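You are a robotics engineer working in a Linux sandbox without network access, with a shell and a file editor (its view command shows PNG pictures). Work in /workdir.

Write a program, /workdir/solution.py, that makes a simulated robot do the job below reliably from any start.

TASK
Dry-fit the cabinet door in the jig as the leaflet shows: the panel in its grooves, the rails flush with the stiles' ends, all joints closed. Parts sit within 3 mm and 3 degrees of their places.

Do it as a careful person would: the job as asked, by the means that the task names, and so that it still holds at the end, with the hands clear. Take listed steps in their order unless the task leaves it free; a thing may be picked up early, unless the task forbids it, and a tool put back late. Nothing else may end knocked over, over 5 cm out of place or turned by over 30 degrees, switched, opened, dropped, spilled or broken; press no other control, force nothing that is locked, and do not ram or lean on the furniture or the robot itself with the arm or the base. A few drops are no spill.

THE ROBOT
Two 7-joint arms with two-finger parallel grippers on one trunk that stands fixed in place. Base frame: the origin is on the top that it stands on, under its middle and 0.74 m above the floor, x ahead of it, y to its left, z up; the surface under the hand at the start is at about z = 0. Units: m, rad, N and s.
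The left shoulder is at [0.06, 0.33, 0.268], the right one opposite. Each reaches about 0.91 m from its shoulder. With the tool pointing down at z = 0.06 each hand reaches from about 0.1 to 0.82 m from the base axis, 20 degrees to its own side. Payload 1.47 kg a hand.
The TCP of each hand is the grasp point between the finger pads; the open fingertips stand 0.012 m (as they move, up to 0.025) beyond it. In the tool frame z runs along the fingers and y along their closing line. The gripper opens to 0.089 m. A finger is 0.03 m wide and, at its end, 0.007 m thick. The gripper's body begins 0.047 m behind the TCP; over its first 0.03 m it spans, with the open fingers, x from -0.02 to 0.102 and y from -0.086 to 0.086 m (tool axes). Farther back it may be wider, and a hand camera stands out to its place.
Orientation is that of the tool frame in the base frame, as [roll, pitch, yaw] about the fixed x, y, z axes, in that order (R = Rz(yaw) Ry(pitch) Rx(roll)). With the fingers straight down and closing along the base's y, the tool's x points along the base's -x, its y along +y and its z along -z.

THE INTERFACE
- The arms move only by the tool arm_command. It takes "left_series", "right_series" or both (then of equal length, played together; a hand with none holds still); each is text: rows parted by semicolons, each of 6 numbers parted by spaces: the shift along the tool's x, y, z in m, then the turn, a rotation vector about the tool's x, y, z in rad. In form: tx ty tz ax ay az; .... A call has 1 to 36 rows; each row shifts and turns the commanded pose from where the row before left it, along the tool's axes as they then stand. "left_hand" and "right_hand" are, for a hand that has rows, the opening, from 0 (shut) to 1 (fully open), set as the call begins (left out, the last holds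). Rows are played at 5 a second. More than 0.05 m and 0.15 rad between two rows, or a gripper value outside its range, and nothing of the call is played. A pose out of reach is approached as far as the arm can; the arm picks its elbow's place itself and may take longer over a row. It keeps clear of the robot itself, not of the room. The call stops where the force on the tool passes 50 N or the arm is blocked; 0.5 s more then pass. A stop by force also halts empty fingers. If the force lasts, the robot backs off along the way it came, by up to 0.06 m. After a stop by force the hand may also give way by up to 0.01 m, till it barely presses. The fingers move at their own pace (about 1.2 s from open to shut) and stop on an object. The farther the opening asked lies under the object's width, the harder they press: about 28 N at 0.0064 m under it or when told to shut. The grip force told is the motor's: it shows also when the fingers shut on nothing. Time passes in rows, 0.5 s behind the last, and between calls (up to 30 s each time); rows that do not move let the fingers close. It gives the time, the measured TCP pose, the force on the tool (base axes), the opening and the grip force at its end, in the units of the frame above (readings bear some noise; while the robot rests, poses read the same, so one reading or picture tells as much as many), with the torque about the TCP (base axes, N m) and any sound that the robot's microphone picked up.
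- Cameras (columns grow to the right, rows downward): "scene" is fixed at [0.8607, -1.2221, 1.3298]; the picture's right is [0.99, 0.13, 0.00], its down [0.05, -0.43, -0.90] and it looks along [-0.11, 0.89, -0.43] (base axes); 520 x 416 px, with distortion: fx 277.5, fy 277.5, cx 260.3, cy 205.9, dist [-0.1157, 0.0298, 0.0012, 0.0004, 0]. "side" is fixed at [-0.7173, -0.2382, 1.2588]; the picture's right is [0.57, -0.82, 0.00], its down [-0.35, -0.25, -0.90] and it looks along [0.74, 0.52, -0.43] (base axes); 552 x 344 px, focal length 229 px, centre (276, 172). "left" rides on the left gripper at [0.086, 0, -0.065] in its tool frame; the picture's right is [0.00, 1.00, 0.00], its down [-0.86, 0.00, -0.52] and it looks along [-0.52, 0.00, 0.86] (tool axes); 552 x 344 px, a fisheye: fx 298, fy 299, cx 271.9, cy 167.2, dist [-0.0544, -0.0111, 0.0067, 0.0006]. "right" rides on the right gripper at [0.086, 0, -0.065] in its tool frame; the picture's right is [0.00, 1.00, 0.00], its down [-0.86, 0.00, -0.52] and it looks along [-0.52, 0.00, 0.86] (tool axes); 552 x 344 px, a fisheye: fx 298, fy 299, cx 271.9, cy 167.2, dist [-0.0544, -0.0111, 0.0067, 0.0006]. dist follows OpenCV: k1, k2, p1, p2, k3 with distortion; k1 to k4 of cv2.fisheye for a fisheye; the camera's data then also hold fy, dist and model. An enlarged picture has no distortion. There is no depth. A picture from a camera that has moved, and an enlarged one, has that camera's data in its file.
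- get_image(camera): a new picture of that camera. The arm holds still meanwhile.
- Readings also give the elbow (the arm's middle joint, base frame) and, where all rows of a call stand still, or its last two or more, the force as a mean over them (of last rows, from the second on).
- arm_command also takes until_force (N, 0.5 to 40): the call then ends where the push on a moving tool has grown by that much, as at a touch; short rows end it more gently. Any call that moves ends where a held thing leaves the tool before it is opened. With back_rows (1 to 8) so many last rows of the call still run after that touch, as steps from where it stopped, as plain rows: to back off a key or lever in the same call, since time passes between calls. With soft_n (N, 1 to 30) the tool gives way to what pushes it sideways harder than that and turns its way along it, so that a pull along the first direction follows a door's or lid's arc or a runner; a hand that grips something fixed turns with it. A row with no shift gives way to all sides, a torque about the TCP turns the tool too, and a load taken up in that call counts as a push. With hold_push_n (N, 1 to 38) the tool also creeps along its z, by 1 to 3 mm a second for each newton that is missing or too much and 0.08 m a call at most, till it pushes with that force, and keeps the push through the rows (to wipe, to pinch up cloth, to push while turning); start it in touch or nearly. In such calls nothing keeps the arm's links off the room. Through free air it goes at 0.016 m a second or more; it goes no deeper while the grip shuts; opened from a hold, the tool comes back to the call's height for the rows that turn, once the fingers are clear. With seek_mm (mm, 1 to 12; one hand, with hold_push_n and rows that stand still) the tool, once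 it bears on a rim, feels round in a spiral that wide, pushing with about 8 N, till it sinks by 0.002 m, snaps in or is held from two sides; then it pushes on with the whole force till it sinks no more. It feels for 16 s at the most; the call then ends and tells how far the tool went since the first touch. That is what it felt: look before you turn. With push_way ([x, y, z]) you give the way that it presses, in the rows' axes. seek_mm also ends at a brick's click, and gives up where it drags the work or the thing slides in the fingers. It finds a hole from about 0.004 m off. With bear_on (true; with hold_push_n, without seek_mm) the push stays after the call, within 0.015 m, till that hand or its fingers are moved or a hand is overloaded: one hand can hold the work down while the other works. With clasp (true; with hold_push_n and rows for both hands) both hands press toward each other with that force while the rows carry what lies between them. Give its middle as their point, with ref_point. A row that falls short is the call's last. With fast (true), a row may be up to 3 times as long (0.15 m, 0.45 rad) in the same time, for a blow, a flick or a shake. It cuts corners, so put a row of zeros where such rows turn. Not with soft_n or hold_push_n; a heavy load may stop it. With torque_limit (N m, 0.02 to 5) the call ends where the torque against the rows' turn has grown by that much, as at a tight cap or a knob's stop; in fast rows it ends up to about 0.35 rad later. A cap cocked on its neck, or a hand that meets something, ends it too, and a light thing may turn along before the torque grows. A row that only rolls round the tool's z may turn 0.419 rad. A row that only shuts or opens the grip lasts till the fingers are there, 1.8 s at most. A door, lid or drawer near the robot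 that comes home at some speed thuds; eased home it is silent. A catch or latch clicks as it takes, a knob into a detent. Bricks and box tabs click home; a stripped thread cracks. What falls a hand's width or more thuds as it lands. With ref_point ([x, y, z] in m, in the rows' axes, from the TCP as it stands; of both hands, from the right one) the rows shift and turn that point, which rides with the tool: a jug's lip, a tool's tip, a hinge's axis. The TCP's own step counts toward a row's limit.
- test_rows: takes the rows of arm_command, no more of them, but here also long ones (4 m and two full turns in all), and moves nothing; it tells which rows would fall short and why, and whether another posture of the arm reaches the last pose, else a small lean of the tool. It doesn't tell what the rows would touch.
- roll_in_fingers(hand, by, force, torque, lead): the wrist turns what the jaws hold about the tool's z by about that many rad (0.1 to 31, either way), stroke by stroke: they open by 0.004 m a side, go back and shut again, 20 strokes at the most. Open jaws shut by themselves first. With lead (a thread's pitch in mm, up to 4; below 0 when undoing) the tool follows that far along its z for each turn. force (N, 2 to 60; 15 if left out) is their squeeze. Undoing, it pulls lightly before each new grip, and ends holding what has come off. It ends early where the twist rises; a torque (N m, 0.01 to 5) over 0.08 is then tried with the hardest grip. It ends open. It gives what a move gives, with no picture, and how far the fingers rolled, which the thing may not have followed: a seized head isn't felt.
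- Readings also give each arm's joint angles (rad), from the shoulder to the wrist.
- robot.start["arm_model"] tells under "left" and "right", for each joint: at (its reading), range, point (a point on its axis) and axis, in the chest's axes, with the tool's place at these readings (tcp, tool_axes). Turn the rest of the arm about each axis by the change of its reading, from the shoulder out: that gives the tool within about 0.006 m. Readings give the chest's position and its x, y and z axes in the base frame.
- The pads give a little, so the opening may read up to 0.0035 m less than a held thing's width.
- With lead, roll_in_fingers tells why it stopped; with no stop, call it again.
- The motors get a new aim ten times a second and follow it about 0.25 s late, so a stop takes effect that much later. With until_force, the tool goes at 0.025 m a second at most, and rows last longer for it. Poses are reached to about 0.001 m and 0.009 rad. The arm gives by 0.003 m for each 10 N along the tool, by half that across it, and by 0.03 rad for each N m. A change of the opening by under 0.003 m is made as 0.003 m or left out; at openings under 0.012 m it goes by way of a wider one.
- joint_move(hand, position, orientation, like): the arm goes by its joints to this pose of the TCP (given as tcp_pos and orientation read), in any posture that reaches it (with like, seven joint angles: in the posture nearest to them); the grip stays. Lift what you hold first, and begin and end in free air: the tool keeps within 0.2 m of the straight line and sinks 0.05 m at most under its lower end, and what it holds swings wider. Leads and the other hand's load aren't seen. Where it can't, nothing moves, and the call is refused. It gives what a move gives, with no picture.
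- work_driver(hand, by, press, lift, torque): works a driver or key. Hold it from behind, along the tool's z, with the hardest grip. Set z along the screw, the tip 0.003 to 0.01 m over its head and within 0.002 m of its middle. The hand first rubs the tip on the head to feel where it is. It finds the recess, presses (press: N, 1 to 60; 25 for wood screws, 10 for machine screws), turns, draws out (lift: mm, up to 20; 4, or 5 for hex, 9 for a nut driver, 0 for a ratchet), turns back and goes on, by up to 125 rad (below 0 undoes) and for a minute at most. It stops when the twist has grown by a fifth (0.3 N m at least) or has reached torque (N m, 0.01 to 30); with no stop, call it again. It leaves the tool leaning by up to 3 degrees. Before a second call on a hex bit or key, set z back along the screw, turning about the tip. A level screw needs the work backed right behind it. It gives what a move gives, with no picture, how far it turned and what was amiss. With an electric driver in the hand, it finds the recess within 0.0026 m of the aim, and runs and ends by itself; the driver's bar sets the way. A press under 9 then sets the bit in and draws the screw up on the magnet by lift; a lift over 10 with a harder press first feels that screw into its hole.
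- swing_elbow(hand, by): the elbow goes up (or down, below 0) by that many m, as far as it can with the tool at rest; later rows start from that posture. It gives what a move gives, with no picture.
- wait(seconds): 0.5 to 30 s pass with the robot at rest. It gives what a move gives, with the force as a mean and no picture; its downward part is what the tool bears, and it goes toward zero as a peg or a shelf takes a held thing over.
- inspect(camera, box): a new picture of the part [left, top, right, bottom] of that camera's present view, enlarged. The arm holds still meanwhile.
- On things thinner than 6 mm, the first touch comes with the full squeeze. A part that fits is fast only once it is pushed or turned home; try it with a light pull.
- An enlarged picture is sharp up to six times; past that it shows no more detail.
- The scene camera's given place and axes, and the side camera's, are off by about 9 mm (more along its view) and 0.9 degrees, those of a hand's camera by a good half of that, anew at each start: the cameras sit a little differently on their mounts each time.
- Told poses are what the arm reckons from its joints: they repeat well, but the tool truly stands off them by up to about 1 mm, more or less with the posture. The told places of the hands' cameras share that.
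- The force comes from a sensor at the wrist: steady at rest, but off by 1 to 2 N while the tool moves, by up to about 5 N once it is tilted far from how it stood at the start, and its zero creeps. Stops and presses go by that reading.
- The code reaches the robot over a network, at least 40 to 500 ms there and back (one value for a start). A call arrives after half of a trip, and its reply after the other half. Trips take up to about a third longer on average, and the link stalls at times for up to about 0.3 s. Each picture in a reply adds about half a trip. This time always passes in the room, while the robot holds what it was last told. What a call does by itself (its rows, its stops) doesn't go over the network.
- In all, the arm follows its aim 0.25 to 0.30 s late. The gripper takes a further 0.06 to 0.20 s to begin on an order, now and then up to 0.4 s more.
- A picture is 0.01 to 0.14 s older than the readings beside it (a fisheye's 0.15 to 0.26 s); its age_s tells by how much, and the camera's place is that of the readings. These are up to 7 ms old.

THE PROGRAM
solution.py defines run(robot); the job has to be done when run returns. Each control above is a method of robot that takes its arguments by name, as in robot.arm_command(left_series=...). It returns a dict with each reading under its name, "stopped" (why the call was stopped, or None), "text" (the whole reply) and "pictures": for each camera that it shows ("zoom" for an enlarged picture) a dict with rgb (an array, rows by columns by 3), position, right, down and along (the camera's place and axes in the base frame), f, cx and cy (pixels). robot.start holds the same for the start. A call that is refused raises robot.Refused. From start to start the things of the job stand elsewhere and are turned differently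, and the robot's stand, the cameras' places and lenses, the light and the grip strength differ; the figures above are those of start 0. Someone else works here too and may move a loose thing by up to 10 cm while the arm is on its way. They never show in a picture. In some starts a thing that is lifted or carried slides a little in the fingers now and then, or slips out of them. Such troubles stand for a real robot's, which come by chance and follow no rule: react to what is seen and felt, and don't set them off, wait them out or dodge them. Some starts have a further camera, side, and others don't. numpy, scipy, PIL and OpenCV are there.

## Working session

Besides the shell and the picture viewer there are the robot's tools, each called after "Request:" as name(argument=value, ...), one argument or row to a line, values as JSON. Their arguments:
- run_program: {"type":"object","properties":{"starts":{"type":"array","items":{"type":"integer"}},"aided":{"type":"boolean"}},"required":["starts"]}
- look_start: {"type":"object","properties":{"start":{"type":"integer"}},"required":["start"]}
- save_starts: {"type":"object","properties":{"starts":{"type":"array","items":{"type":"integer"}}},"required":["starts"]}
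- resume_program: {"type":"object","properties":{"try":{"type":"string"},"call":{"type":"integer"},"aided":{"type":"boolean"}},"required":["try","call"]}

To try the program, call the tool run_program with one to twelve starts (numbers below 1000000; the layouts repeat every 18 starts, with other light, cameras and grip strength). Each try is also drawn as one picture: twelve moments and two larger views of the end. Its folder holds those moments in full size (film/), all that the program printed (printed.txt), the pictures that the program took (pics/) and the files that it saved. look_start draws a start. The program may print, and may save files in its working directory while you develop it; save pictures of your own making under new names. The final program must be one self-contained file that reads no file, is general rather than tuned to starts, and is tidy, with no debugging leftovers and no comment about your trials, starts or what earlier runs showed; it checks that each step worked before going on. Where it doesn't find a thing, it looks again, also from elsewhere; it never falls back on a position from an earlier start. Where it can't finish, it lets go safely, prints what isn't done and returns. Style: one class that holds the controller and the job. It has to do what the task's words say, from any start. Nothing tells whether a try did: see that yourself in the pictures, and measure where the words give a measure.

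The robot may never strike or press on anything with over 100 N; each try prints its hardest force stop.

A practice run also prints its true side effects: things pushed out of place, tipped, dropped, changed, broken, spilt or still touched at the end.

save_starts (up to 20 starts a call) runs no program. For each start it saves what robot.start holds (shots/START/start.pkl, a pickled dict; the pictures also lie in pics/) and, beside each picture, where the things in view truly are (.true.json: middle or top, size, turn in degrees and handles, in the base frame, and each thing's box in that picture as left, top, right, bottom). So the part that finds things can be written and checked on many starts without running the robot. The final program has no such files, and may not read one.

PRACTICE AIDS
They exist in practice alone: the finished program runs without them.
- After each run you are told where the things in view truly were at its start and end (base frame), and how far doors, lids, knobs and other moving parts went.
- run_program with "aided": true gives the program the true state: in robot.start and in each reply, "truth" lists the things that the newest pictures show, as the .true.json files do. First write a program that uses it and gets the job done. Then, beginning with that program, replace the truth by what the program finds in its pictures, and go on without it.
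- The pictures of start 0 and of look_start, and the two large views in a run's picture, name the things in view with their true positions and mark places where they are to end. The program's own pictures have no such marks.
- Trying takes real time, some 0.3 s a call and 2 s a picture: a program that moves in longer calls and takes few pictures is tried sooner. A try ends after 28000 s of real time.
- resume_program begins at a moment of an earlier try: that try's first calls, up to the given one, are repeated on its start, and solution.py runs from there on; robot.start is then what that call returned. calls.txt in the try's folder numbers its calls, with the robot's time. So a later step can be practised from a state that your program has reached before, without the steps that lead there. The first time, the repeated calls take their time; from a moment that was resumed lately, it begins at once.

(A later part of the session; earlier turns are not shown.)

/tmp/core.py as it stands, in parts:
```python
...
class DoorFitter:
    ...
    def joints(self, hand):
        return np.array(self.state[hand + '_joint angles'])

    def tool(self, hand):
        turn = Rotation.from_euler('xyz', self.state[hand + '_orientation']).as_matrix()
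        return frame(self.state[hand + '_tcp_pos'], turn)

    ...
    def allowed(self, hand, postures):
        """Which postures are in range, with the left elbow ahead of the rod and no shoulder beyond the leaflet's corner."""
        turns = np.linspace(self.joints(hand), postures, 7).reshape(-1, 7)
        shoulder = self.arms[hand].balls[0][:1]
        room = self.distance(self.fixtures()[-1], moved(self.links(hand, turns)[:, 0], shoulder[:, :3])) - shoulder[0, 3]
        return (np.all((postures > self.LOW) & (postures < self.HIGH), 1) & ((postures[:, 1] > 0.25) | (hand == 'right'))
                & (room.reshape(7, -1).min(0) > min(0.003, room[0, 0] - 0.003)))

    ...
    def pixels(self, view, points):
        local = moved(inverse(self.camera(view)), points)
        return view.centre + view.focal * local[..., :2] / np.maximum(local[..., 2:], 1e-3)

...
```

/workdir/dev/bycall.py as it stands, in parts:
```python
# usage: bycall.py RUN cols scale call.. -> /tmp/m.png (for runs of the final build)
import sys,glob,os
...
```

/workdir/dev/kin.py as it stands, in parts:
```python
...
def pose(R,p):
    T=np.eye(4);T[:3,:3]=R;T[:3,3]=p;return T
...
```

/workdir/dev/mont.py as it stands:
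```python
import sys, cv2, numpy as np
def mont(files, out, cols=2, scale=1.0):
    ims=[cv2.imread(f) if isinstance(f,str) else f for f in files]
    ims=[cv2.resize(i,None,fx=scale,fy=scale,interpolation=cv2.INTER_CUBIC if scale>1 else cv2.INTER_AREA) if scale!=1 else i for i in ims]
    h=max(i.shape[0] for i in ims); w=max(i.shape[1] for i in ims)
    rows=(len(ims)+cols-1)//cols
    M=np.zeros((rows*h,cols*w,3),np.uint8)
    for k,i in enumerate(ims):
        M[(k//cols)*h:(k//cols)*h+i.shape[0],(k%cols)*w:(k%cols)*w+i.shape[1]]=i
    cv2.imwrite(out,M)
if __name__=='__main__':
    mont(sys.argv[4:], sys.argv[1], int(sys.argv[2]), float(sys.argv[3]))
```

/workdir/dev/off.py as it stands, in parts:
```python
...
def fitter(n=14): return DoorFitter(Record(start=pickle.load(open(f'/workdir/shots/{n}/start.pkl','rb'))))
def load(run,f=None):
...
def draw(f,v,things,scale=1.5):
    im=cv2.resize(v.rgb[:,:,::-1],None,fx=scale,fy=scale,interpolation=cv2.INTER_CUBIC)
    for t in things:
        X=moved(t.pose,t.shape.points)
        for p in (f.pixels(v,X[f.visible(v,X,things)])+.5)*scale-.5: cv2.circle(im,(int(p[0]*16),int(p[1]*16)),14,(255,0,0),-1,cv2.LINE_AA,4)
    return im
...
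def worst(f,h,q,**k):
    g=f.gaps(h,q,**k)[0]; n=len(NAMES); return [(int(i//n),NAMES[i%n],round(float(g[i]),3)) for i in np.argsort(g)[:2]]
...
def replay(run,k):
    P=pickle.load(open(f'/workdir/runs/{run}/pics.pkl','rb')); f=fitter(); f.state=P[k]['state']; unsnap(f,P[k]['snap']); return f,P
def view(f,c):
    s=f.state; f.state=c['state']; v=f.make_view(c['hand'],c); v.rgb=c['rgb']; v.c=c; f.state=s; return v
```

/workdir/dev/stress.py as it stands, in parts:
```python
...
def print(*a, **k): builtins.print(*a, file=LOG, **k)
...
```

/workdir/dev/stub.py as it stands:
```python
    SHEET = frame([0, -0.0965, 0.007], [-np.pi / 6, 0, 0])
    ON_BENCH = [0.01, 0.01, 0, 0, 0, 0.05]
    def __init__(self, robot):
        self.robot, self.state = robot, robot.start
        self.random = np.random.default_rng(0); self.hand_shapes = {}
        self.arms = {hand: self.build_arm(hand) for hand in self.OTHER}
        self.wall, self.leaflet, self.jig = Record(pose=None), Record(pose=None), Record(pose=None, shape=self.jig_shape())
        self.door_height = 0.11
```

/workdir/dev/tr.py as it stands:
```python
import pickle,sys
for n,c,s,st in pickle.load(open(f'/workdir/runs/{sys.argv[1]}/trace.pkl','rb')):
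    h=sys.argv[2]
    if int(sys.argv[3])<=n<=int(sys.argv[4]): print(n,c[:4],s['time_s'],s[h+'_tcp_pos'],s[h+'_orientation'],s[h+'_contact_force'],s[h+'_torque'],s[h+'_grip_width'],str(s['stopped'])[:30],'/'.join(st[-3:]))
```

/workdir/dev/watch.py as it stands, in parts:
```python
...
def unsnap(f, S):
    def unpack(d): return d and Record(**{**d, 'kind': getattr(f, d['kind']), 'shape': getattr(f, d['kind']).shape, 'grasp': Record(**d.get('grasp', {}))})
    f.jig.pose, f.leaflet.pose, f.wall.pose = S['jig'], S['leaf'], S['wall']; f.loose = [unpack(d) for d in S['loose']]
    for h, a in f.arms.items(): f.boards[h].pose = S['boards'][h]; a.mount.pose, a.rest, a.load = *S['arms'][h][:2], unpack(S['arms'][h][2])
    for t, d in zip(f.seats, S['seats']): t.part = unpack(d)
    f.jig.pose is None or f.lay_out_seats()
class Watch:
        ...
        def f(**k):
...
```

Request:
run_program(
  starts=[200,201,202,203,204,205,206,207,208,210,212,214],
  aided=true,
)

```text
start 200: the program ran to its end; ended at 3202 s after 1500 calls; force stops 0; side effects: door stile b is still touched; door stile b was dropped, not set down; door panel was dropped, not set down; picture: runs/039_start200/film.png
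truly, at the start (base frame, m): door jig middle [0.502, 0.016, 0.055], turned 163.0 degrees; grooved stile middle [0.525, -0.197, 0.034], turned -41.0 degrees; tenoned rail middle [0.35, 0.405, 0.047], turned -109.0 degrees; tenoned rail middle [0.451, 0.393, 0.051], turned -70.0 degrees; thin door panel middle [0.417, 0.403, 0.056], turned 110.0 degrees; grooved stile middle [0.461, -0.32, 0.038], turned 156.0 degrees; leaflet middle [0.184, -0.005, 0.133], turned 93.0 degrees
truly, at the end (base frame, m): door jig middle [0.502, 0.016, 0.055], turned 163.0 degrees; grooved stile middle [0.503, 0.016, 0.049], turned -17.0 degrees; tenoned rail middle [0.414, 0.044, 0.115], turned -17.0 degrees; tenoned rail middle [0.59, -0.011, 0.115], turned 162.0 degrees; thin door panel middle [0.503, 0.016, 0.114], turned 163.0 degrees; grooved stile middle [0.472, -0.069, 0.014], turned 162.0 degrees; stile board middle [0.476, -0.286, 0.011], turned 66.0 degrees; leaflet middle [0.184, -0.009, 0.133], turned 94.0 degrees
truly, parts that move: work light head turns from 0 (shut) to 60 (open) degrees: 0 at the start, 0 to 0 on the way, 0 at the end
607 Setback: the panel slipped out of the left hand.
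!! let go panel 0.18 [0.4042 0.4562 0.2476]
800 Setback: the panel slipped out of the left hand.
   drag right panel [0.2293 0.2962 0.003 ] to [0.31  0.28  0.003] 0.0 
   drag right panel [0.3067 0.2792 0.003 ] to [0.37  0.22  0.003] -0.0
   drag left panel [0.3746 0.2334 0.003 ] to [0.5656 0.1546 0.003 ] 0.
   stand up left [0.5632 0.147  0.003 ] 0.144 0.014 [ 0.2933  0.956  -
!! let go stile 0.73 [ 0.4984 -0.0982  0.2468]
1457 Setback: the stile slipped out of the right hand.
!! call limit

start 201: the program ran to its end; ended at 3167 s after 1500 calls; force stops 0; side effects: none; picture: runs/039_start201/film.png
truly, at the start (base frame, m): 
truly, at the end (base frame, m): door jig middle [0.524, 0.01, 0.055], turned 146.0 degrees; grooved stile middle [0.524, 0.01, 0.049], turned 146.0 degrees; tenoned rail middle [0.6, -0.041, 0.115], turned 146.0 degrees; tenoned rail middle [0.448, 0.062, 0.115], turned -34.0 degrees; thin door panel middle [0.31, 0.484, 0.003], turned 71.0 degrees; grooved stile middle [0.498, -0.322, 0.038], turned 163.0 degrees; leaflet middle [0.199, -0.007, 0.133], turned 83.0 degrees; rail board middle [0.477, 0.423, 0.012], turned 73.0 degrees; stile board middle [0.508, -0.289, 0.011], turned 73.0 degrees
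336 Setback: the rail slipped out of the left hand.
   drag left rail [0.3611 0.4099 0.0149] to [0.31   0.44   0.0149] -0.
656 Setback: the rail slipped out of the left hand.
873 Setback: the panel slipped out of the left hand.
!! let go panel 0.2 [0.469  0.3683 0.2487]
984 Setback: the panel slipped out of the left hand.
   drag left panel [0.4037 0.4758 0.0171] to [0.33   0.56   0.0171] -0
   drag left panel [0.3951 0.4871 0.0141] to [0.33   0.56   0.0141] 0.
   drag left panel [0.3511 0.5341 0.003 ] to [0.31  0.48  0.003] 0.0 [
!! 1458 arm_command the left upper arm leant on something, up to 34 N [-1.283, 1.173, 2.234, 2.557, -0.913, 2.204, -2.197]
!! 1458 arm_command stopped in row 3 (left hand): the arm was blocked (upper arm on something outside); the commanded pose is now 
!! 1480 arm_command the left upper arm leant on something, up to 43 N [-1.326, 1.134, 2.253, 2.573, -0.904, 2.173, -2.231]
!! 1481 swing_elbow the left upper arm leant on something, up to 44 N [-1.326, 1.134, 2.251, 2.573, -0.904, 2.173, -2.231]
!! 1482 wait the left upper arm leant on something, up to 36 N [-1.326, 1.134, 2.251, 2.574, -0.904, 2.175, -2.232]
!! call limit

start 202: the program ran to its end; ended at 3198 s after 1500 calls; force stops 0; side effects: none; picture: runs/039_start202/film.png
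truly, at the start (base frame, m): door jig middle [0.503, 0.039, 0.055], turned -91.0 degrees; grooved stile middle [0.452, -0.172, 0.029], turned 6.0 degrees; tenoned rail middle [0.367, 0.371, 0.047], turned -97.0 degrees; tenoned rail middle [0.463, 0.261, 0.014], turned 101.0 degrees; thin door panel middle [0.444, 0.387, 0.056], turned 92.0 degrees; grooved stile middle [0.516, -0.335, 0.038], turned -179.0 degrees; leaflet middle [0.206, 0.033, 0.133], turned 92.0 degrees; stile board middle [0.516, -0.3, 0.011], turned 91.0 degrees
truly, at the end (base frame, m): door jig middle [0.503, 0.039, 0.055], turned -91.0 degrees; grooved stile middle [0.503, 0.039, 0.049], turned 89.0 degrees; tenoned rail middle [0.505, 0.129, 0.115], turned -91.0 degrees; tenoned rail middle [0.501, -0.053, 0.115], turned 89.0 degrees; thin door panel middle [0.568, 0.247, 0.003], turned -173.0 degrees; grooved stile middle [0.516, -0.335, 0.038], turned -179.0 degrees; stile board middle [0.516, -0.3, 0.011], turned 91.0 degrees
truly, parts that move: work light head turns from 0 (shut) to 60 (open) degrees: 0 at the start, 0 to 0 on the way, 0 at the end
!! let go panel 0.68 [0.4859 0.1811 0.2869]
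521 Setback: the panel slipped out of the left hand.
584 Setback: no panel can be grasped.
869 Setback: no panel can be grasped.
1062 Setback: no panel can be grasped.
1294 Setback: no panel can be grasped.
!! call limit

start 203: the program ran to its end; ended at 3298 s after 1500 calls; force stops 0; side effects: none; picture: runs/039_start203/film.png
truly, at the start (base frame, m): door jig middle [0.45, 0.02, 0.055], turned 25.0 degrees; grooved stile middle [0.435, -0.205, 0.01], turned 14.0 degrees; tenoned rail middle [0.611, 0.449, 0.047], turned 74.0 degrees; tenoned rail middle [0.586, 0.337, 0.047], turned 83.0 degrees; thin door panel middle [0.421, 0.341, 0.056], turned 114.0 degrees; grooved stile middle [0.511, -0.339, 0.038], turned -161.0 degrees; leaflet middle [0.174, 0.041, 0.133], turned 89.0 degrees; rail board middle [0.462, 0.359, 0.012], turned 114.0 degrees
truly, at the end (base frame, m): door jig middle [0.45, 0.02, 0.055], turned 25.0 degrees; grooved stile middle [0.45, 0.02, 0.049], turned 25.0 degrees; tenoned rail middle [0.367, -0.019, 0.115], turned 25.0 degrees; tenoned rail middle [0.533, 0.059, 0.115], turned -155.0 degrees; thin door panel middle [0.26, 0.043, 0.039], turned -92.0 degrees; grooved stile middle [0.511, -0.339, 0.038], turned -161.0 degrees; rail board middle [0.462, 0.359, 0.012], turned 113.0 degrees; stile board middle [0.5, -0.306, 0.011], turned 109.0 degrees; leaflet middle [0.173, 0.041, 0.133], turned 88.0 degrees
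!! let go panel 0.4 [0.4492 0.2532 0.2653]
514 Setback: the panel slipped out of the left hand.
763 Setback: no panel can be grasped.
1060 Setback: no panel can be grasped.
1384 Setback: the panel is no longer where it was.
<189>!! call limit

start 204: the program ran to its end; ended at 3450 s after 1500 calls; force stops 0; side effects: none; picture: runs/039_start204/film.png
truly, at the start (base frame, m): door jig middle [0.446, 0.035, 0.055], turned 142.0 degrees; grooved stile middle [0.511, -0.151, 0.029], turned 175.0 degrees; tenoned rail middle [0.359, 0.338, 0.047], turned 43.0 degrees; tenoned rail middle [0.613, 0.275, 0.047], turned 58.0 degrees; thin door panel middle [0.42, 0.349, 0.056], turned 82.0 degrees; grooved stile middle [0.505, -0.344, 0.038], turned -171.0 degrees; leaflet middle [0.165, 0.003, 0.133], turned 87.0 degrees; rail board middle [0.465, 0.343, 0.012], turned 82.0 degrees
truly, at the end (base frame, m): door jig middle [0.446, 0.035, 0.055], turned 142.0 degrees; grooved stile middle [0.445, 0.035, 0.049], turned 143.0 degrees; tenoned rail middle [0.519, -0.021, 0.115], turned 142.0 degrees; tenoned rail middle [0.373, 0.091, 0.115], turned -37.0 degrees; thin door panel middle [0.293, 0.33, 0.003], turned 99.0 degrees; grooved stile middle [0.505, -0.344, 0.038], turned -171.0 degrees; stile board middle [0.499, -0.31, 0.011], turned 99.0 degrees
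!! let go panel 0.41 [0.4377 0.2773 0.2449]
551 Setback: the panel slipped out of the left hand.
703 Setback: no panel can be grasped.
981 Setback: no panel can be grasped.
1435 Setback: no panel can be grasped.
<153><154>!! call limit

start 205: the program ran to its end; ended at 3038 s after 1322 calls; force stops 0; side effects: door stile b was dropped, not set down; door panel was dropped, not set down; picture: runs/039_start205/film.png
truly, at the start (base frame, m): door jig middle [0.477, -0.062, 0.055], turned 173.0 degrees; grooved stile middle [0.485, -0.388, 0.029], turned 167.0 degrees; tenoned rail middle [0.604, 0.239, 0.047], turned -56.0 degrees; tenoned rail middle [0.491, 0.42, 0.042], turned -86.0 degrees; thin door panel middle [0.456, 0.387, 0.056], turned 94.0 degrees; grooved stile middle [0.547, -0.285, 0.038], turned -177.0 degrees; leaflet middle [0.169, 0.016, 0.133], turned 88.0 degrees; stile board middle [0.545, -0.25, 0.011], turned 93.0 degrees; rail board middle [0.505, 0.39, 0.012], turned 94.0 degrees
truly, at the end (base frame, m): door jig middle [0.477, -0.062, 0.055], turned 173.0 degrees; grooved stile middle [0.477, -0.062, 0.049], turned 173.0 degrees; tenoned rail middle [0.386, -0.05, 0.115], turned -7.0 degrees; tenoned rail middle [0.568, -0.074, 0.115], turned 173.0 degrees; thin door panel middle [0.478, -0.062, 0.114], turned -7.0 degrees; grooved stile middle [0.478, -0.062, 0.182], turned -7.0 degrees; rail board middle [0.505, 0.39, 0.012], turned 94.0 degrees; stile board middle [0.545, -0.252, 0.011], turned 93.0 degrees
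278 Setback: the stile is no longer where it was.
702 Setback: the panel slipped out of the left hand.
!! let go panel 0.78 [0.4566 0.0948 0.2686]
822 Setback: the panel slipped out of the left hand.
   drag right panel [0.3616 0.1431 0.003 ] to [0.4124 0.0724 0.003 ] -
   stand up right [0.3916 0.067  0.003 ] 0.094 0.039 [0.124  0.9923 0.
976 Setback: the panel does not come flush with the jig.
   stand up right [0.4511 0.0595 0.003 ] 0.094 0.032 [0.124  0.9923 0.
!! let go stile 0.66 [ 0.5138 -0.1425  0.248 ]
1203 Setback: the stile slipped out of the right hand.
The door is dry-fitted.

start 206: the program ran to its end; ended at 3499 s after 1500 calls; force stops 0; side effects: none; picture: runs/039_start206/film.png
truly, at the start (base frame, m): door jig middle [0.499, 0.01, 0.055], turned 126.0 degrees; grooved stile middle [0.542, -0.356, 0.029], turned 179.0 degrees; tenoned rail middle [0.628, 0.252, 0.047], turned 96.0 degrees; tenoned rail middle [0.406, 0.293, 0.047], turned 24.0 degrees; thin door panel middle [0.432, 0.387, 0.056], turned 112.0 degrees; grooved stile middle [0.47, -0.284, 0.038], turned -177.0 degrees; leaflet middle [0.208, 0.033, 0.133], turned 89.0 degrees; stile board middle [0.468, -0.249, 0.011], turned 93.0 degrees; rail board middle [0.473, 0.404, 0.012], turned 112.0 degrees
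truly, at the end (base frame, m): door jig middle [0.499, 0.01, 0.055], turned 126.0 degrees; grooved stile middle [0.499, 0.01, 0.049], turned -54.0 degrees; tenoned rail middle [0.445, 0.083, 0.115], turned -54.0 degrees; tenoned rail middle [0.554, -0.064, 0.115], turned 127.0 degrees; thin door panel middle [0.531, 0.112, 0.014], turned -54.0 degrees; grooved stile middle [0.47, -0.284, 0.038], turned -177.0 degrees; rail board middle [0.472, 0.403, 0.012], turned 112.0 degrees; stile board middle [0.468, -0.249, 0.011], turned 93.0 degrees
!! let go panel 0.26 [0.4588 0.3019 0.2489]
466 Setback: the panel slipped out of the left hand.
   drag left panel [0.5139 0.1111 0.0287] to [0.59   0.12   0.0287] 0.
   drag left panel [0.5139 0.1116 0.0291] to [0.59   0.12   0.0291] 0.
   drag left panel [0.5159 0.1119 0.0283] to [0.59   0.12   0.0283] 0.
   drag left panel [0.5173 0.1122 0.0285] to [0.59   0.12   0.0285] 0.
   drag left panel [0.5189 0.1134 0.0276] to [0.59   0.12   0.0276] 0.
   drag left panel [0.5189 0.1137 0.0277] to [0.59   0.12   0.0277] -0
   stand up left [0.559  0.1271 0.003 ] 0.094 0.038 [0.8057 0.5924 0. 
974 Setback: the panel does not come flush with the jig.
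   stand up left [0.559  0.1271 0.003 ] 0.094 0.038 [0.8057 0.5924 0. 
1042 Setback: the panel does not come flush with the jig.
   stand up left [0.559  0.1271 0.003 ] 0.094 0.038 [0.8057 0.5924 0. 
1104 Setback: the panel does not come flush with the jig.
   stand up left [0.559  0.1271 0.003 ] 0.094 0.038 [0.8057 0.5924 0. 
1183 Setback: the panel does not come flush with the jig.
   stand up left [0.559  0.1271 0.003 ] 0.094 0.038 [0.8057 0.5924 0. 
1245 Setback: the panel does not come flush with the jig.
   stand up left [0.559  0.1271 0.003 ] 0.094 0.038 [0.8057 0.5924 0. 
1338 Setback: the panel does not come flush with the jig.
   stand up left [0.559  0.1271 0.003 ] 0.094 0.039 [0.8057 0.5924 0. 
1433 Setback: the panel does not come flush with the jig.
   stand up left [0.559  0.1271 0.003 ] 0.094 0.036 [0.8057 0.5924 0. 
!! call limit

start 207: the program ran to its end; ended at 3194 s after 1500 calls; force stops 0; side effects: none; picture: runs/039_start207/film.png
truly, at the start (base frame, m): door jig middle [0.478, 0.121, 0.055], turned 172.0 degrees; grooved stile middle [0.551, -0.152, 0.035], turned 46.0 degrees; tenoned rail middle [0.531, 0.495, 0.047], turned -42.0 degrees; tenoned rail middle [0.357, 0.276, 0.015], turned 1.0 degrees; thin door panel middle [0.418, 0.355, 0.056], turned 90.0 degrees; grooved stile middle [0.524, -0.296, 0.038], turned 175.0 degrees; rail board middle [0.463, 0.355, 0.012], turned 90.0 degrees; leaflet middle [0.197, 0.014, 0.133], turned 92.0 degrees
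truly, at the end (base frame, m): door jig middle [0.478, 0.121, 0.055], turned 172.0 degrees; grooved stile middle [0.479, 0.121, 0.049], turned -8.0 degrees; tenoned rail middle [0.387, 0.134, 0.115], turned 172.0 degrees; tenoned rail middle [0.569, 0.108, 0.115], turned 172.0 degrees; thin door panel middle [0.35, 0.314, 0.016], turned 108.0 degrees; grooved stile middle [0.524, -0.296, 0.038], turned 175.0 degrees; stile board middle [0.527, -0.261, 0.011], turned 85.0 degrees; rail board middle [0.465, 0.355, 0.012], turned 89.0 degrees
270 Setback: the stile is no longer where it was.
397 Setback: the rail slipped out of the left hand.
638 Setback: the rail slipped out of the right hand.
!! let go panel 0.86 [0.4979 0.1669 0.2986]
953 Setback: the panel slipped out of the left hand.
990 Setback: the left arm has no free way.
1068 Setback: no panel can be grasped.
1276 Setback: no panel can be grasped.
<157>!! call limit

start 208: the program ran to its end; ended at 3727 s after 1500 calls; force stops 0; side effects: door panel on the floor; picture: runs/039_start208/film.png
truly, at the start (base frame, m): door jig middle [0.551, 0.03, 0.055], turned -65.0 degrees; grooved stile middle [0.482, -0.264, 0.038], turned -160.0 degrees; tenoned rail middle [0.363, 0.28, 0.047], turned -108.0 degrees; tenoned rail middle [0.495, 0.459, 0.047], turned -151.0 degrees; thin door panel middle [0.443, 0.351, 0.056], turned 86.0 degrees; grooved stile middle [0.506, -0.329, 0.038], turned -160.0 degrees; rail board middle [0.487, 0.348, 0.012], turned 86.0 degrees; leaflet middle [0.206, -0.017, 0.133], turned 86.0 degrees; stile board middle [0.494, -0.296, 0.011], turned 110.0 degrees
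truly, at the end (base frame, m): door jig middle [0.551, 0.03, 0.055], turned -65.0 degrees; grooved stile middle [0.551, 0.03, 0.049], turned -65.0 degrees; tenoned rail middle [0.512, 0.113, 0.115], turned -65.0 degrees; tenoned rail middle [0.59, -0.053, 0.115], turned 115.0 degrees; thin door panel middle [0.787, 0.072, -0.737], turned -102.0 degrees; grooved stile middle [0.506, -0.329, 0.038], turned -160.0 degrees; stile board middle [0.494, -0.296, 0.011], turned 110.0 degrees; rail board middle [0.488, 0.348, 0.012], turned 86.0 degrees
!! let go panel 0.98 [0.5528 0.0521 0.2956]
521 Setback: the panel slipped out of the left hand.
795 Setback: the panel is no longer where it was.
939 Setback: the fingers missed the panel.
988 Setback: the fingers missed the panel.
1023 Setback: the panel is no longer where it was.
1058 Setback: the panel is no longer where it was.
1127 Setback: the fingers missed the panel.
1354 Setback: no panel can be grasped.
<227>!! call limit

start 210: the program ran to its end; ended at 2790 s after 1032 calls; force stops 0; side effects: door stile b was dropped, not set down; door panel was dropped, not set down; picture: runs/039_start210/film.png
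truly, at the start (base frame, m): door jig middle [0.526, -0.018, 0.055], turned 176.0 degrees; grooved stile middle [0.524, -0.247, 0.038], turned -180.0 degrees; tenoned rail middle [0.567, 0.222, 0.047], turned 179.0 degrees; tenoned rail middle [0.599, 0.528, 0.01], turned -45.0 degrees; thin door panel middle [0.425, 0.409, 0.056], turned 85.0 degrees; grooved stile middle [0.524, -0.317, 0.038], turned -180.0 degrees; leaflet middle [0.196, -0.036, 0.133], turned 81.0 degrees; rail board middle [0.469, 0.405, 0.012], turned 85.0 degrees; stile board middle [0.524, -0.282, 0.011], turned 90.0 degrees
truly, at the end (base frame, m): door jig middle [0.526, -0.018, 0.055], turned 176.0 degrees; grooved stile middle [0.526, -0.018, 0.049], turned 176.0 degrees; tenoned rail middle [0.435, -0.012, 0.115], turned -4.0 degrees; tenoned rail middle [0.618, -0.024, 0.115], turned 176.0 degrees; thin door panel middle [0.527, -0.018, 0.114], turned -4.0 degrees; grooved stile middle [0.526, -0.018, 0.182], turned 176.0 degrees; rail board middle [0.469, 0.405, 0.012], turned 85.0 degrees; stile board middle [0.524, -0.283, 0.011], turned 91.0 degrees
246 Setback: the stile is no longer where it was.
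320 Setback: the stile is no longer where it was.
!! let go panel 0.68 [0.4784 0.1314 0.2573]
622 Setback: the panel slipped out of the left hand.
   drag left panel [0.5513 0.2736 0.008 ] to [0.57  0.14  0.008] -0.0 
   drag left panel [0.5714 0.1529 0.003 ] to [0.5537 0.1061 0.003 ] -0
   stand up left [0.5731 0.0968 0.003 ] 0.094 0.033 [0.0675 0.9977 0. 
!! let go stile 0.9 [ 0.5191 -0.0624  0.2545]
915 Setback: the stile slipped out of the right hand.
The door is dry-fitted.

start 212: the program ran to its end; ended at 1349 s after 639 calls; force stops 0; side effects: door rail b is still touched; picture: runs/039_start212/film.png
truly, at the start (base frame, m): door jig middle [0.455, 0.03, 0.055], turned 117.0 degrees; grooved stile middle [0.518, -0.375, 0.033], turned 19.0 degrees; tenoned rail middle [0.373, 0.409, 0.047], turned -56.0 degrees; tenoned rail middle [0.475, 0.237, 0.015], turned 140.0 degrees; thin door panel middle [0.445, 0.36, 0.056], turned 90.0 degrees; grooved stile middle [0.524, -0.279, 0.038], turned 173.0 degrees; stile board middle [0.528, -0.244, 0.011], turned 83.0 degrees; leaflet middle [0.186, -0.047, 0.133], turned 86.0 degrees; rail board middle [0.49, 0.36, 0.012], turned 90.0 degrees
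truly, at the end (base frame, m): door jig middle [0.455, 0.03, 0.055], turned 117.0 degrees; grooved stile middle [0.455, 0.03, 0.049], turned 117.0 degrees; tenoned rail middle [0.414, 0.112, 0.115], turned -63.0 degrees; tenoned rail middle [0.491, 0.251, 0.205], turned 153.0 degrees; thin door panel middle [0.445, 0.36, 0.056], turned 90.0 degrees; grooved stile middle [0.524, -0.279, 0.038], turned 173.0 degrees; rail board middle [0.49, 0.36, 0.012], turned 90.0 degrees; leaflet middle [0.186, -0.048, 0.133], turned 87.0 degrees
623 Setback: the left arm has no free way.
631 Setback: there is no place to put the rail down.
632 Setback: there is no place to put the rail down.
633 Setback: there is no place to put the rail down.
634 Setback: there is no place to put the rail down.
635 Setback: there is no place to put the rail down.
636 Setback: there is no place to put the rail down.
637 Setback: there is no place to put the rail down.
638 Setback: there is no place to put the rail down.
Giving up: there is no place to put the rail down.
The hands are not clear: there is no place to put the rail down.
Not fitted: second rail, panel, top stile.

start 214: the program ran to its end; ended at 3162 s after 1500 calls; force stops 0; side effects: none; picture: runs/039_start214/film.png
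truly, at the start (base frame, m): door jig middle [0.455, 0.062, 0.055], turned 92.0 degrees; grooved stile middle [0.435, -0.13, 0.029], turned -2.0 degrees; tenoned rail middle [0.36, 0.395, 0.047], turned -65.0 degrees; tenoned rail middle [0.588, 0.302, 0.047], turned -149.0 degrees; thin door panel middle [0.44, 0.372, 0.056], turned 90.0 degrees; grooved stile middle [0.485, -0.311, 0.038], turned 166.0 degrees; rail board middle [0.485, 0.372, 0.012], turned 90.0 degrees; leaflet middle [0.177, -0.046, 0.133], turned 87.0 degrees; stile board middle [0.494, -0.277, 0.011], turned 76.0 degrees
truly, at the end (base frame, m): door jig middle [0.455, 0.062, 0.055], turned 92.0 degrees; grooved stile middle [0.455, 0.062, 0.049], turned 92.0 degrees; tenoned rail middle [0.459, -0.03, 0.115], turned 92.0 degrees; tenoned rail middle [0.452, 0.154, 0.115], turned -88.0 degrees; thin door panel middle [0.41, 0.254, 0.017], turned 180.0 degrees; grooved stile middle [0.485, -0.311, 0.038], turned 166.0 degrees; rail board middle [0.485, 0.372, 0.012], turned 89.0 degrees; stile board middle [0.494, -0.277, 0.011], turned 76.0 degrees
!! let go panel 0.3 [0.4082 0.3545 0.2371]
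607 Setback: the panel slipped out of the left hand.
690 Setback: no panel can be grasped.
994 Setback: no panel can be grasped.
1295 Setback: no panel can be grasped.
<159><160>!! call limit
```

```bash
cd /workdir
tail -22 runs/039_start212/log.txt | head -12 | cut -c1-160; echo; sed -n '/first rail/,/let go/p' runs/039_start207/log.txt | grep -v "find " | cut -c1-150 | tail -48
```

```text
<51><52><53>   examine rail 0.68 [0.9 -0.6 -0.6|2 1 10]
563 second rail l w57 o[83] t[ 0  4 24] lean11 c11 r w19 o[45] t[ 0  0 17] lean0 c2
<54>   sight left 0.73 [0.6 -0.3 -0.6|-0 -0 0]
<55>   sight left 0.88 [0.0 -0.6 -0.2|-0 -0 0]
   gripped 0.0572 [0.1, 0.9, 0.3] [-0.6 0.2 0.9|1 -4 0]
   weight rail 0.3 False
<56>   sight right 0.82 [-0.4 1.0 -1.0|7 -7 3]
<57>   sight right 0.82 [-0.1 0.1 -0.2|1 8 2]
   gripped 0.0192 [2.5, 1.2, 0.2] [-0.2 -0.1 1.0|0 -7 -1]
623 Setback: the left arm has no free way.
631 Setback: there is no place to put the rail down.
632 Setback: there is no place to put the rail down.

<76>   sight right 0.72 [0.1 -0.2 2.0|-0 -0 -0]
   gripped 0.0572 [1.4, -1.3, 1.0] [0.5 0.1 -0.1|6 -2 3]
638 Setback: the rail slipped out of the right hand.
<77><78>   check bottom stile 0.74 [-1.0 -0.0 -0.0|0 0 0]
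   check first rail 0.64 [0.7 -0.1 -0.3|0 7 0]
<83><84><85>   examine rail 0.7 [0.0 -0.4 -1.1|3 2 23]
805 second rail r w57 o[83] t[ 0 -6 13] lean18 c17 l w19 o[45] t[  0   0 -17] lean0 c2
<86>   sight right 0.81 [0.8 -0.4 1.5|-0 -0 -0]
<87>   sight right 0.72 [-0.1 -0.5 0.0|0 -0 -0]
   gripped 0.0572 [0.6, -2.0, 0.9] [-0.0 -0.2 0.9|0 4 -1]
   weight rail 0.4 False
<88>   sight left 0.81 [-0.6 3.1 0.3|63 -15 19]
<89>   sight left 0.86 [0.9 -0.0 0.8|2 6 2]
   gripped 0.0193 [0.0, -1.0, 1.4] [-0.1 -0.7 1.6|1 5 -4]
<90><91>   gauge 0.72 [0.86, 0.78] slip [-0.7 0.9 -1.7|3 1 2] off [-2.4 0.5 -83.0|5 1 -10]
<92><93>   gauge 0.74 [0.73, 0.79] slip [0.0 0.1 0.9|1 -7 2] off [0.1 -0.5 0.9|5 -4 9]
<94><95>   gauge 0.73 [0.74, 0.78] slip [-0.5 0.1 -0.1|-0 3 1] off [0.1 -0.1 -34.0|-2 2 1]
<96><97>   gauge 0.73 [0.67, 0.78] slip [-0.1 -0.1 0.2|0 0 1] off [0.0 0.6 -0.9|-0 1 4]
   lower 0 0 [0.1 0.3 -1.6|-1 1 -4] [-0.7, -0.2, 0.6] [-0.05, -0.02, 0.0] True
<98><99>   gauge 0.71 [0.66, 0.79] slip [-0.3 -0.0 0.2|-0 -7 1] short 0.6
<100><101>   check second rail 0.72 [0.0 -0.2 1.2|1 -5 0]
<102><103><104>   examine panel 0.82 [0.2 0.8 2.0|-47 -6 2]
894 panel l w6 o[32, 32] t[ 22   0 -28] lean16 c7 None
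<105>   sight left 0.8 [0.1 0.0 -0.0|-0 0 -0]
<106>   sight left 0.72 [0.2 -0.7 -0.0|0 -0 0]
   gripped 0.0059 [0.1, 0.4, -0.1] [-0.1 0.7 1.3|2 4 -1]
   weight panel 0.4 False
!! let go panel 0.86 [0.4979 0.1669 0.2986]
   check first rail 0.61 [0.6 -0.1 -1.0|0 7 0]
   check second rail 0.8 [0.4 -0.0 1.3|0 -2 0]
990 Setback: the left arm has no free way.
<113><114>   check bottom stile 0.81 [-1.0 -0.0 -0.0|0 0 0]
   check first rail 0.62 [0.5 -0.0 0.2|0 5 0]
   check second rail 0.78 [0.0 0.1 0.6|-0 -1 0]
<115><116><117>   examine panel 0.59 [-0.8 0.3 0.5|19 6 4]
1068 panel None None
1068 Setback: no panel can be grasped.
<118><119>   check bottom stile 0.75 [-1.0 -0.0 -0.0|0 0 0]
   check first rail 0.67 [0.6 -0.1 0.3|0 4 0]
   check second rail 0.71 [0.4 0.1 0.3|-0 0 -0]
<140><141><142>   examine panel 0.7 [-1.8 2.3 1.2|-17 -1 12]
1276 panel None None
1276 Setback: no panel can be grasped.
<143><144>   check bottom stile 0.75 [-0.9 -0.0 0.0|0 -0 -0]
   check first rail 0.61 [0.7 -0.1 -0.8|0 7 0]
   check second rail 0.75 [0.3 0.0 1.0|-0 -2 0]
<157>!! call limit
cpu 287 calls 1500 pics 158
```

```bash
cd /workdir && cat > /tmp/a.py <<'EOF'
from off import *
E=pickle.load(open('/workdir/runs/039_start212/end.pkl','rb')); f=fitter(); f.state=E['state']; unsnap(f,E['snap'])
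q=f.joints('left'); print(q, worst(f,'left',q), worst(f,'left',q,low=True), f.allowed('left',q[None]), f.tool('left'))
T=pickle.load(open('/workdir/runs/039_start212/trace.pkl','rb'))
for n,name,s,st in T[596:626:2]: f.state=s; q=f.joints('left'); print(n,name[:4],q,worst(f,'left',q,low=True)[0],st[-3:])
EOF
dev/py /tmp/a.py
```

```text
Traceback (most recent call last):
  File "/tmp/a.py", line 2, in <module>
    E=pickle.load(open('/workdir/runs/039_start212/end.pkl','rb')); f=fitter(); f.state=E['state']; unsnap(f,E['snap'])
                                                                      ~~~~~~^^
  File "/workdir/dev/off.py", line 8, in fitter
    def fitter(n=14): return DoorFitter(Record(start=pickle.load(open(f'/workdir/shots/{n}/start.pkl','rb'))))
                             ~~~~~~~~~~^^^^^^^^^^^^^^^^^^^^^^^^^^^^^^^^^^^^^^^^^^^^^^^^^^^^^^^^^^^^^^^^^^^^^^^
  File "/tmp/core.py", line 59, in __init__
    self.robot, self.state, self.troubles = robot, robot.start, (RuntimeError, robot.Refused)
                                                                               ^^^^^^^^^^^^^
AttributeError: 'types.SimpleNamespace' object has no attribute 'Refused'
```

```bash
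cd /workdir && sed -i "s/DoorFitter(Record(start=/DoorFitter(Record(Refused=KeyError,start=/" dev/off.py && dev/py /tmp/a.py; cat > /tmp/c.py <<'EOF'
from off import *
f,P=replay('039_start207',85)
for k in (55,60,65,70,83,86,100,102):
    print(k,P[k]['stack'][-3:],[(np.round(t['centre'],3).tolist(),{a:b for a,b in t.items() if 'yaw' in a or 'turn' in a}) for t in P[k]['truth'] or [] if 'tenoned' in t['name']])
ims=[]
for k in (83,84,85,87,89,96,97,101,114,119,143,144):
    unsnap(f,P[86 if k<86 else k]['snap']); v=view(f,P[k])
    th=[p for p in f.loose if p.kind is f.rail] if k<88 else []
    im=draw(f,v,th,2); c=f.pixels(v,th[0].pose[None,:3,3])[0] if th else np.array([276,276]); c=np.clip(c*2,300,1104-300).astype(int)
    ims.append(im[c[1]-300:c[1]+300,c[0]-300:c[0]+300])
mont(ims,'/tmp/m.png',4,0.62)
EOF
dev/py /tmp/c.py
```

```text
[-0.279  0.419 -0.003  1.311  0.002  1.412 -0.145] [(2, 'rod', 0.06), (2, 'head', 0.06)] [(2, 'rod', 0.06), (2, 'head', 0.06)] [ True] [[ 0.9905  0.1376 -0.0001  0.6299]
 [ 0.1376 -0.9905  0.0006  0.4951]
 [ 0.     -0.0006 -1.      0.2899]
 [ 0.      0.      0.      1.    ]]
55 ['fill', 'examine', 'views_of'] [([0.473, 0.545, 0.029], {'yaw': -133.0}), ([0.357, 0.276, 0.015], {'yaw': 1.0})]
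60 ['fetch', 'take', 'sight'] [([0.49, 0.338, 0.198], {'yaw': 72.0}), ([0.357, 0.276, 0.015], {'yaw': 1.0})]
65 ['line_up', 'gauge', 'door_views'] [([0.387, 0.134, 0.164], {'yaw': 172.0}), ([0.357, 0.276, 0.015], {'yaw': 1.0})]
70 ['fill', 'set_in', 'door_views'] [([0.387, 0.135, 0.115], {'yaw': 172.0}), ([0.357, 0.276, 0.015], {'yaw': 1.0})]
83 ['fill', 'examine', 'views_of'] [([0.387, 0.135, 0.115], {'yaw': 172.0}), ([0.357, 0.275, 0.015], {'yaw': 0.0})]
86 ['fetch', 'take', 'sight'] [([0.387, 0.135, 0.115], {'yaw': 172.0}), ([0.357, 0.275, 0.015], {'yaw': 0.0})]
100 ['fill', 'set_in', 'door_views'] [([0.387, 0.134, 0.115], {'yaw': 172.0}), ([0.569, 0.108, 0.115], {'yaw': 172.0})]
102 ['fill', 'examine', 'views_of'] [([0.387, 0.134, 0.115], {'yaw': 172.0}), ([0.569, 0.108, 0.115], {'yaw': 172.0})]
```

```bash
cd /workdir && grep -n "<4[5-9]>\|<5[0-9]>\|<6[0-9]>\|first rail [lr]" runs/039_start207/log.txt | cut -c1-130; cat > /tmp/c.py <<'EOF'
from off import *
f,P=replay('039_start207',85)
ims=[]
for k in (53,54,55,56,57,58,59,60,61,66,69,70):
    unsnap(f,P[max(k,57)]['snap']); v=view(f,P[k])
    th=[p for p in f.loose if p.kind is f.rail and p.pose[1,3]>.4] if k<58 else []
    t=[t for t in P[k]['truth'] if 'tenoned' in t['name']][0]
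    im=draw(f,v,[],2); c=f.pixels(v,np.array([t['centre']]))[0]; c=np.clip(c*2,250,1104-250).astype(int)
    ims.append(im[c[1]-250:c[1]+250,c[0]-250:c[0]+250])
mont(ims,'/tmp/m.png',4,0.7)
EOF
dev/py /tmp/c.py; sed -i 's/T\[596:626:2\]/[t for t in T if 612<t[0]<626]/' /tmp/a.py; echo "
f.state=[t for t in T if t[0]==623][0][2]; print(worst(f,'left',f.joints('left')),worst(f,'left',f.arms['left'].rest),f.arms['left'].rest)
f.state=E['state']; q=f.joints('right'); print(q,worst(f,'right',q),f.allowed('right',q[None]))
p=f.arms['right'].load; p.pose=f.tool('right')@p.in_hand; print(p.pose,f.tool('right'),len(f.open_places(p,p.pose)))" >> /tmp/a.py; dev/py /tmp/a.py | tail -n +5
```

```text
30:<44><45><46>   examine rail 0.85 [0.7 -1.4 2.4|2 -1 -2]
31:377 first rail l w19 o[45, 45] t[  3   0 -16] lean15 c8 None
32:<47>   sight left 0.81 [-0.1 -1.4 -0.0|-0 0 -0]
33:<48>   sight left 0.86 [-0.3 -0.1 -0.1|-0 0 -0]
37:<49><50>   check bottom stile 0.81 [-1.0 -0.4 -0.3|1 6 -0]
38:<51><52><53><54>   find panel [0.72, 0.65, 0.5]
40:<55><56><57>   examine rail 0.76 [2.0 0.3 0.1|-17 17 3027]
41:459 first rail l w19 o[45] t[10  0 26] lean0 c4 r w19 o[45] t[  0   0 -17] lean0 c2
42:<58>   sight left 0.8 [0.0 0.7 0.4|-0 -0 0]
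43:<59>   sight left 0.78 [0.2 0.8 0.3|-0 -0 0]
46:<60>   sight right 0.72 [13.0 -0.8 6.3|10 484 2]
47:<61>   sight right 0.56 [-10.5 0.5 -14.8|-12 -465 -6]
49:<62><63>   gauge 0.58 [0.9, 0.76] slip [-1.7 0.0 1.4|-1 68 -0] off [-0.6 -0.2 -27.3|1 75 1]
50:<64><65>   gauge 0.56 [0.89, 0.76] slip [0.2 -0.0 0.3|-1 0 0] off [0.1 0.1 -0.0|-3 -2 3]
51:<66><67>   gauge 0.56 [0.91, 0.76] slip [-0.1 0.1 0.1|-1 1 0] off [0.2 0.0 -33.8|-1 7 -6]
52:<68><69>   gauge 0.55 [0.88, 0.76] slip [-0.0 -0.3 0.3|-1 -1 0] off [-0.2 -0.1 -0.2|-4 -1 5]
614 arm_ [-0.084  0.986  0.037  0.909  0.583  2.375  1.754] (2, 'rod', 0.06) ['take', 'feel', 'play']
615 wait [-0.084  0.986  0.037  0.909  0.583  2.375  1.754] (2, 'rod', 0.06) ['take', 'sight', 'picture']
617 arm_ [-0.084  0.986  0.037  0.909  0.583  2.375  1.754] (2, 'rod', 0.06) ['take', 'grip', 'play']
618 wait [-0.084  0.986  0.037  0.909  0.583  2.375  1.754] (2, 'rod', 0.06) ['fetch', 'take', 'force']
619 arm_ [-0.084  0.986  0.037  0.909  0.583  2.375  1.754] (2, 'rod', 0.06) ['take', 'feel', 'play']
620 arm_ [-0.084  0.984  0.037  0.911  0.583  2.375  1.754] (2, 'rod', 0.06) ['take', 'grip', 'play']
621 arm_ [-0.084  0.984  0.037  0.911  0.583  2.375  1.754] (2, 'rod', 0.06) ['release', 'grip', 'play']
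622 arm_ [-0.119  1.285  0.093  0.37   0.686  2.58   1.965] (2, 'rod', 0.06) ['fetch', 'release', 'play']
623 arm_ [-0.119  1.285  0.093  0.375  0.686  2.58   1.963] (2, 'rod', 0.06) ['fetch', 'grip', 'play']
624 arm_ [-0.119  1.285  0.093  0.375  0.686  2.58   1.963] (2, 'rod', 0.06) ['clear_hands', 'grip', 'play']
625 arm_ [-0.202  1.23   0.215  0.447  0.555  2.534  1.969] (2, 'rod', 0.06) ['dropping', 'follow', 'play']
[(6, 'peer', -0.045), (5, 'peer', 0.014)] [(2, 'rod', 0.06), (2, 'head', 0.06)] [-0.2818  0.4186 -0.0001  1.311  -0.      1.412  -0.1403]
[ 0.929  0.574 -0.283  1.707  1.819  1.005 -2.632] [(6, 'door', 0.028), (6, 'loose', 0.053)] [ True]
[[ 0.4468  0.8914  0.0762  0.4914]
 [-0.2398  0.2014 -0.9497  0.2526]
 [-0.8619  0.4061  0.3037  0.205 ]
 [ 0.      0.      0.      1.    ]] [[-0.4468  0.8914 -0.0762  0.4933]
 [ 0.2398  0.2014  0.9497  0.2289]
 [ 0.8619  0.4061 -0.3037  0.2126]
 [ 0.      0.      0.      1.    ]] 264
```

View /tmp/m.png

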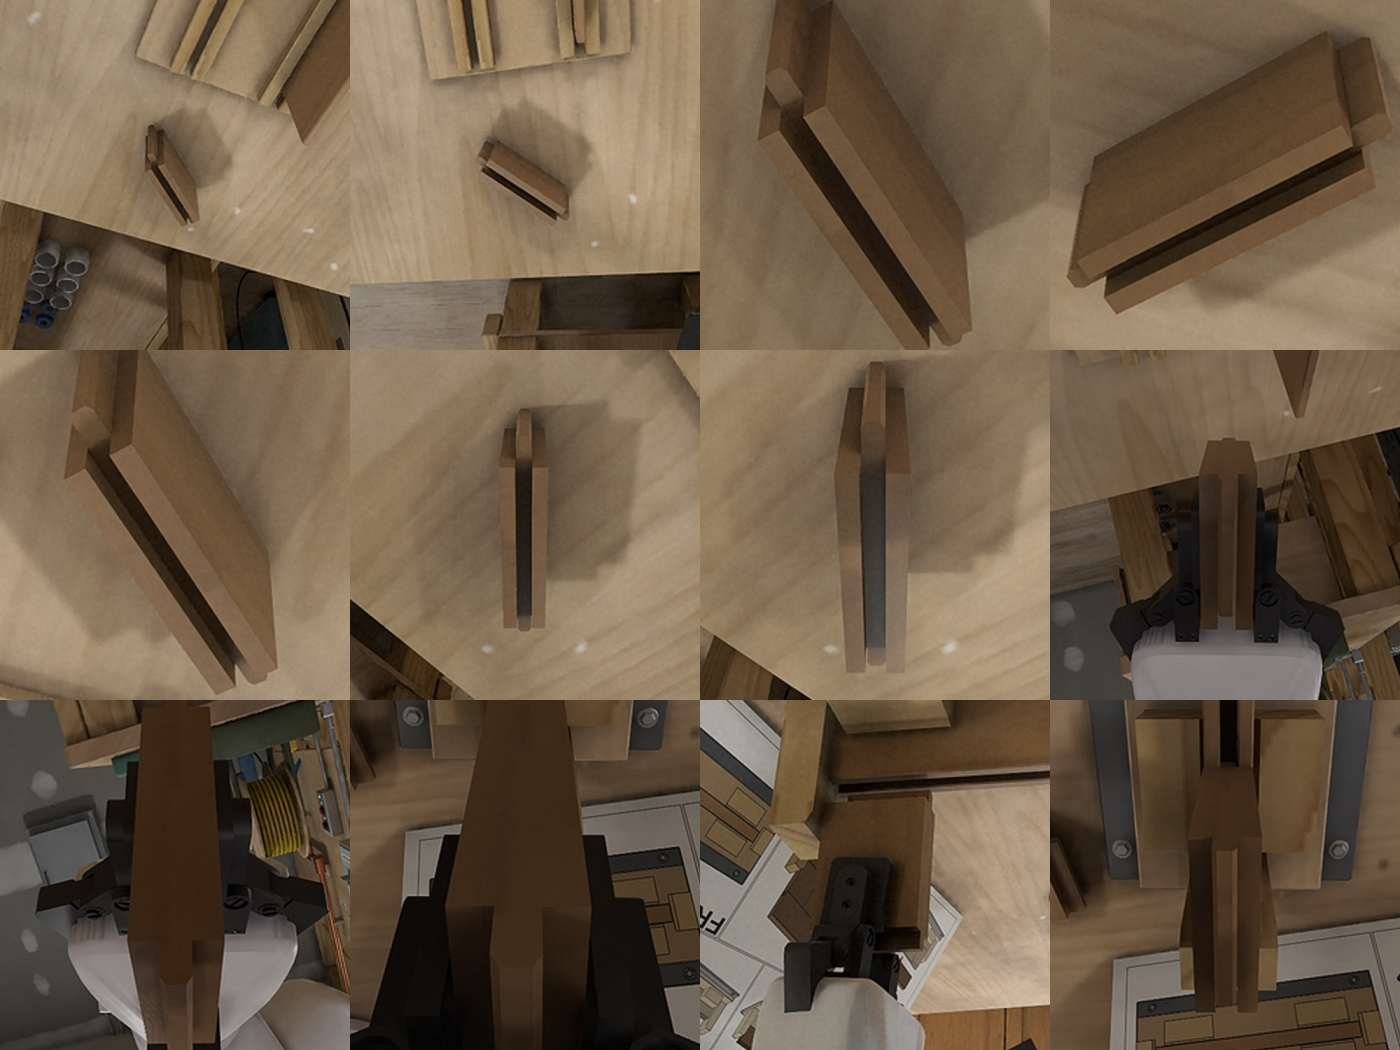

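```bash
cd /workdir && python3 dev/tr.py 039_start212 left 620 625 | cut -c1-170; grep -h -o "gauge [0-9.]*" runs/03[23]_*/log.txt runs/039*/log.txt | awk '{printf "%.1f\n", $2-0.05+0.001}' | sort | uniq -c; grep -c "gauge 0.[45]" runs/03[239]_*/log.txt | grep -v ":0"
```

```text
620 arm_ 1293.8 [0.5109, 0.2329, 0.2154] [-1.913, 0.406, 1.918] [-0.3, -0.1, -0.8] [-0.01, -0.1, -0.08] 0.0568 None take/grip/play
621 arm_ 1295.1 [0.5109, 0.2329, 0.2153] [-1.913, 0.406, 1.918] [-0.2, 0.0, -0.1] [-0.03, 0.0, 0.02] 0.0832 None release/grip/play
622 arm_ 1296.7 [0.5332, 0.2447, 0.2238] [-1.915, 0.407, 1.918] [0.0, 0.1, 0.0] [-0.02, -0.01, 0.02] 0.0832 None fetch/release/play
623 arm_ 1297.8 [0.5329, 0.2446, 0.2233] [-1.911, 0.407, 1.918] [0.3, 0.2, -0.4] [-0.05, 0.05, 0.02] 0.0887 None fetch/grip/play
624 arm_ 1318.2 [0.5329, 0.2446, 0.2233] [-1.911, 0.407, 1.918] [0.2, 0.3, -0.4] [-0.06, 0.06, 0.03] 0.0887 None clear_hands/grip/play
625 arm_ 1319.8 [0.5372, 0.2738, 0.2287] [-1.939, 0.389, 1.963] [-0.2, 0.1, 0.0] [-0.04, 0.0, 0.02] 0.0887 None dropping/follow/play
      4 0.5
      4 0.6
    122 0.7
    322 0.8
     14 0.9
runs/039_start207/log.txt:4
```

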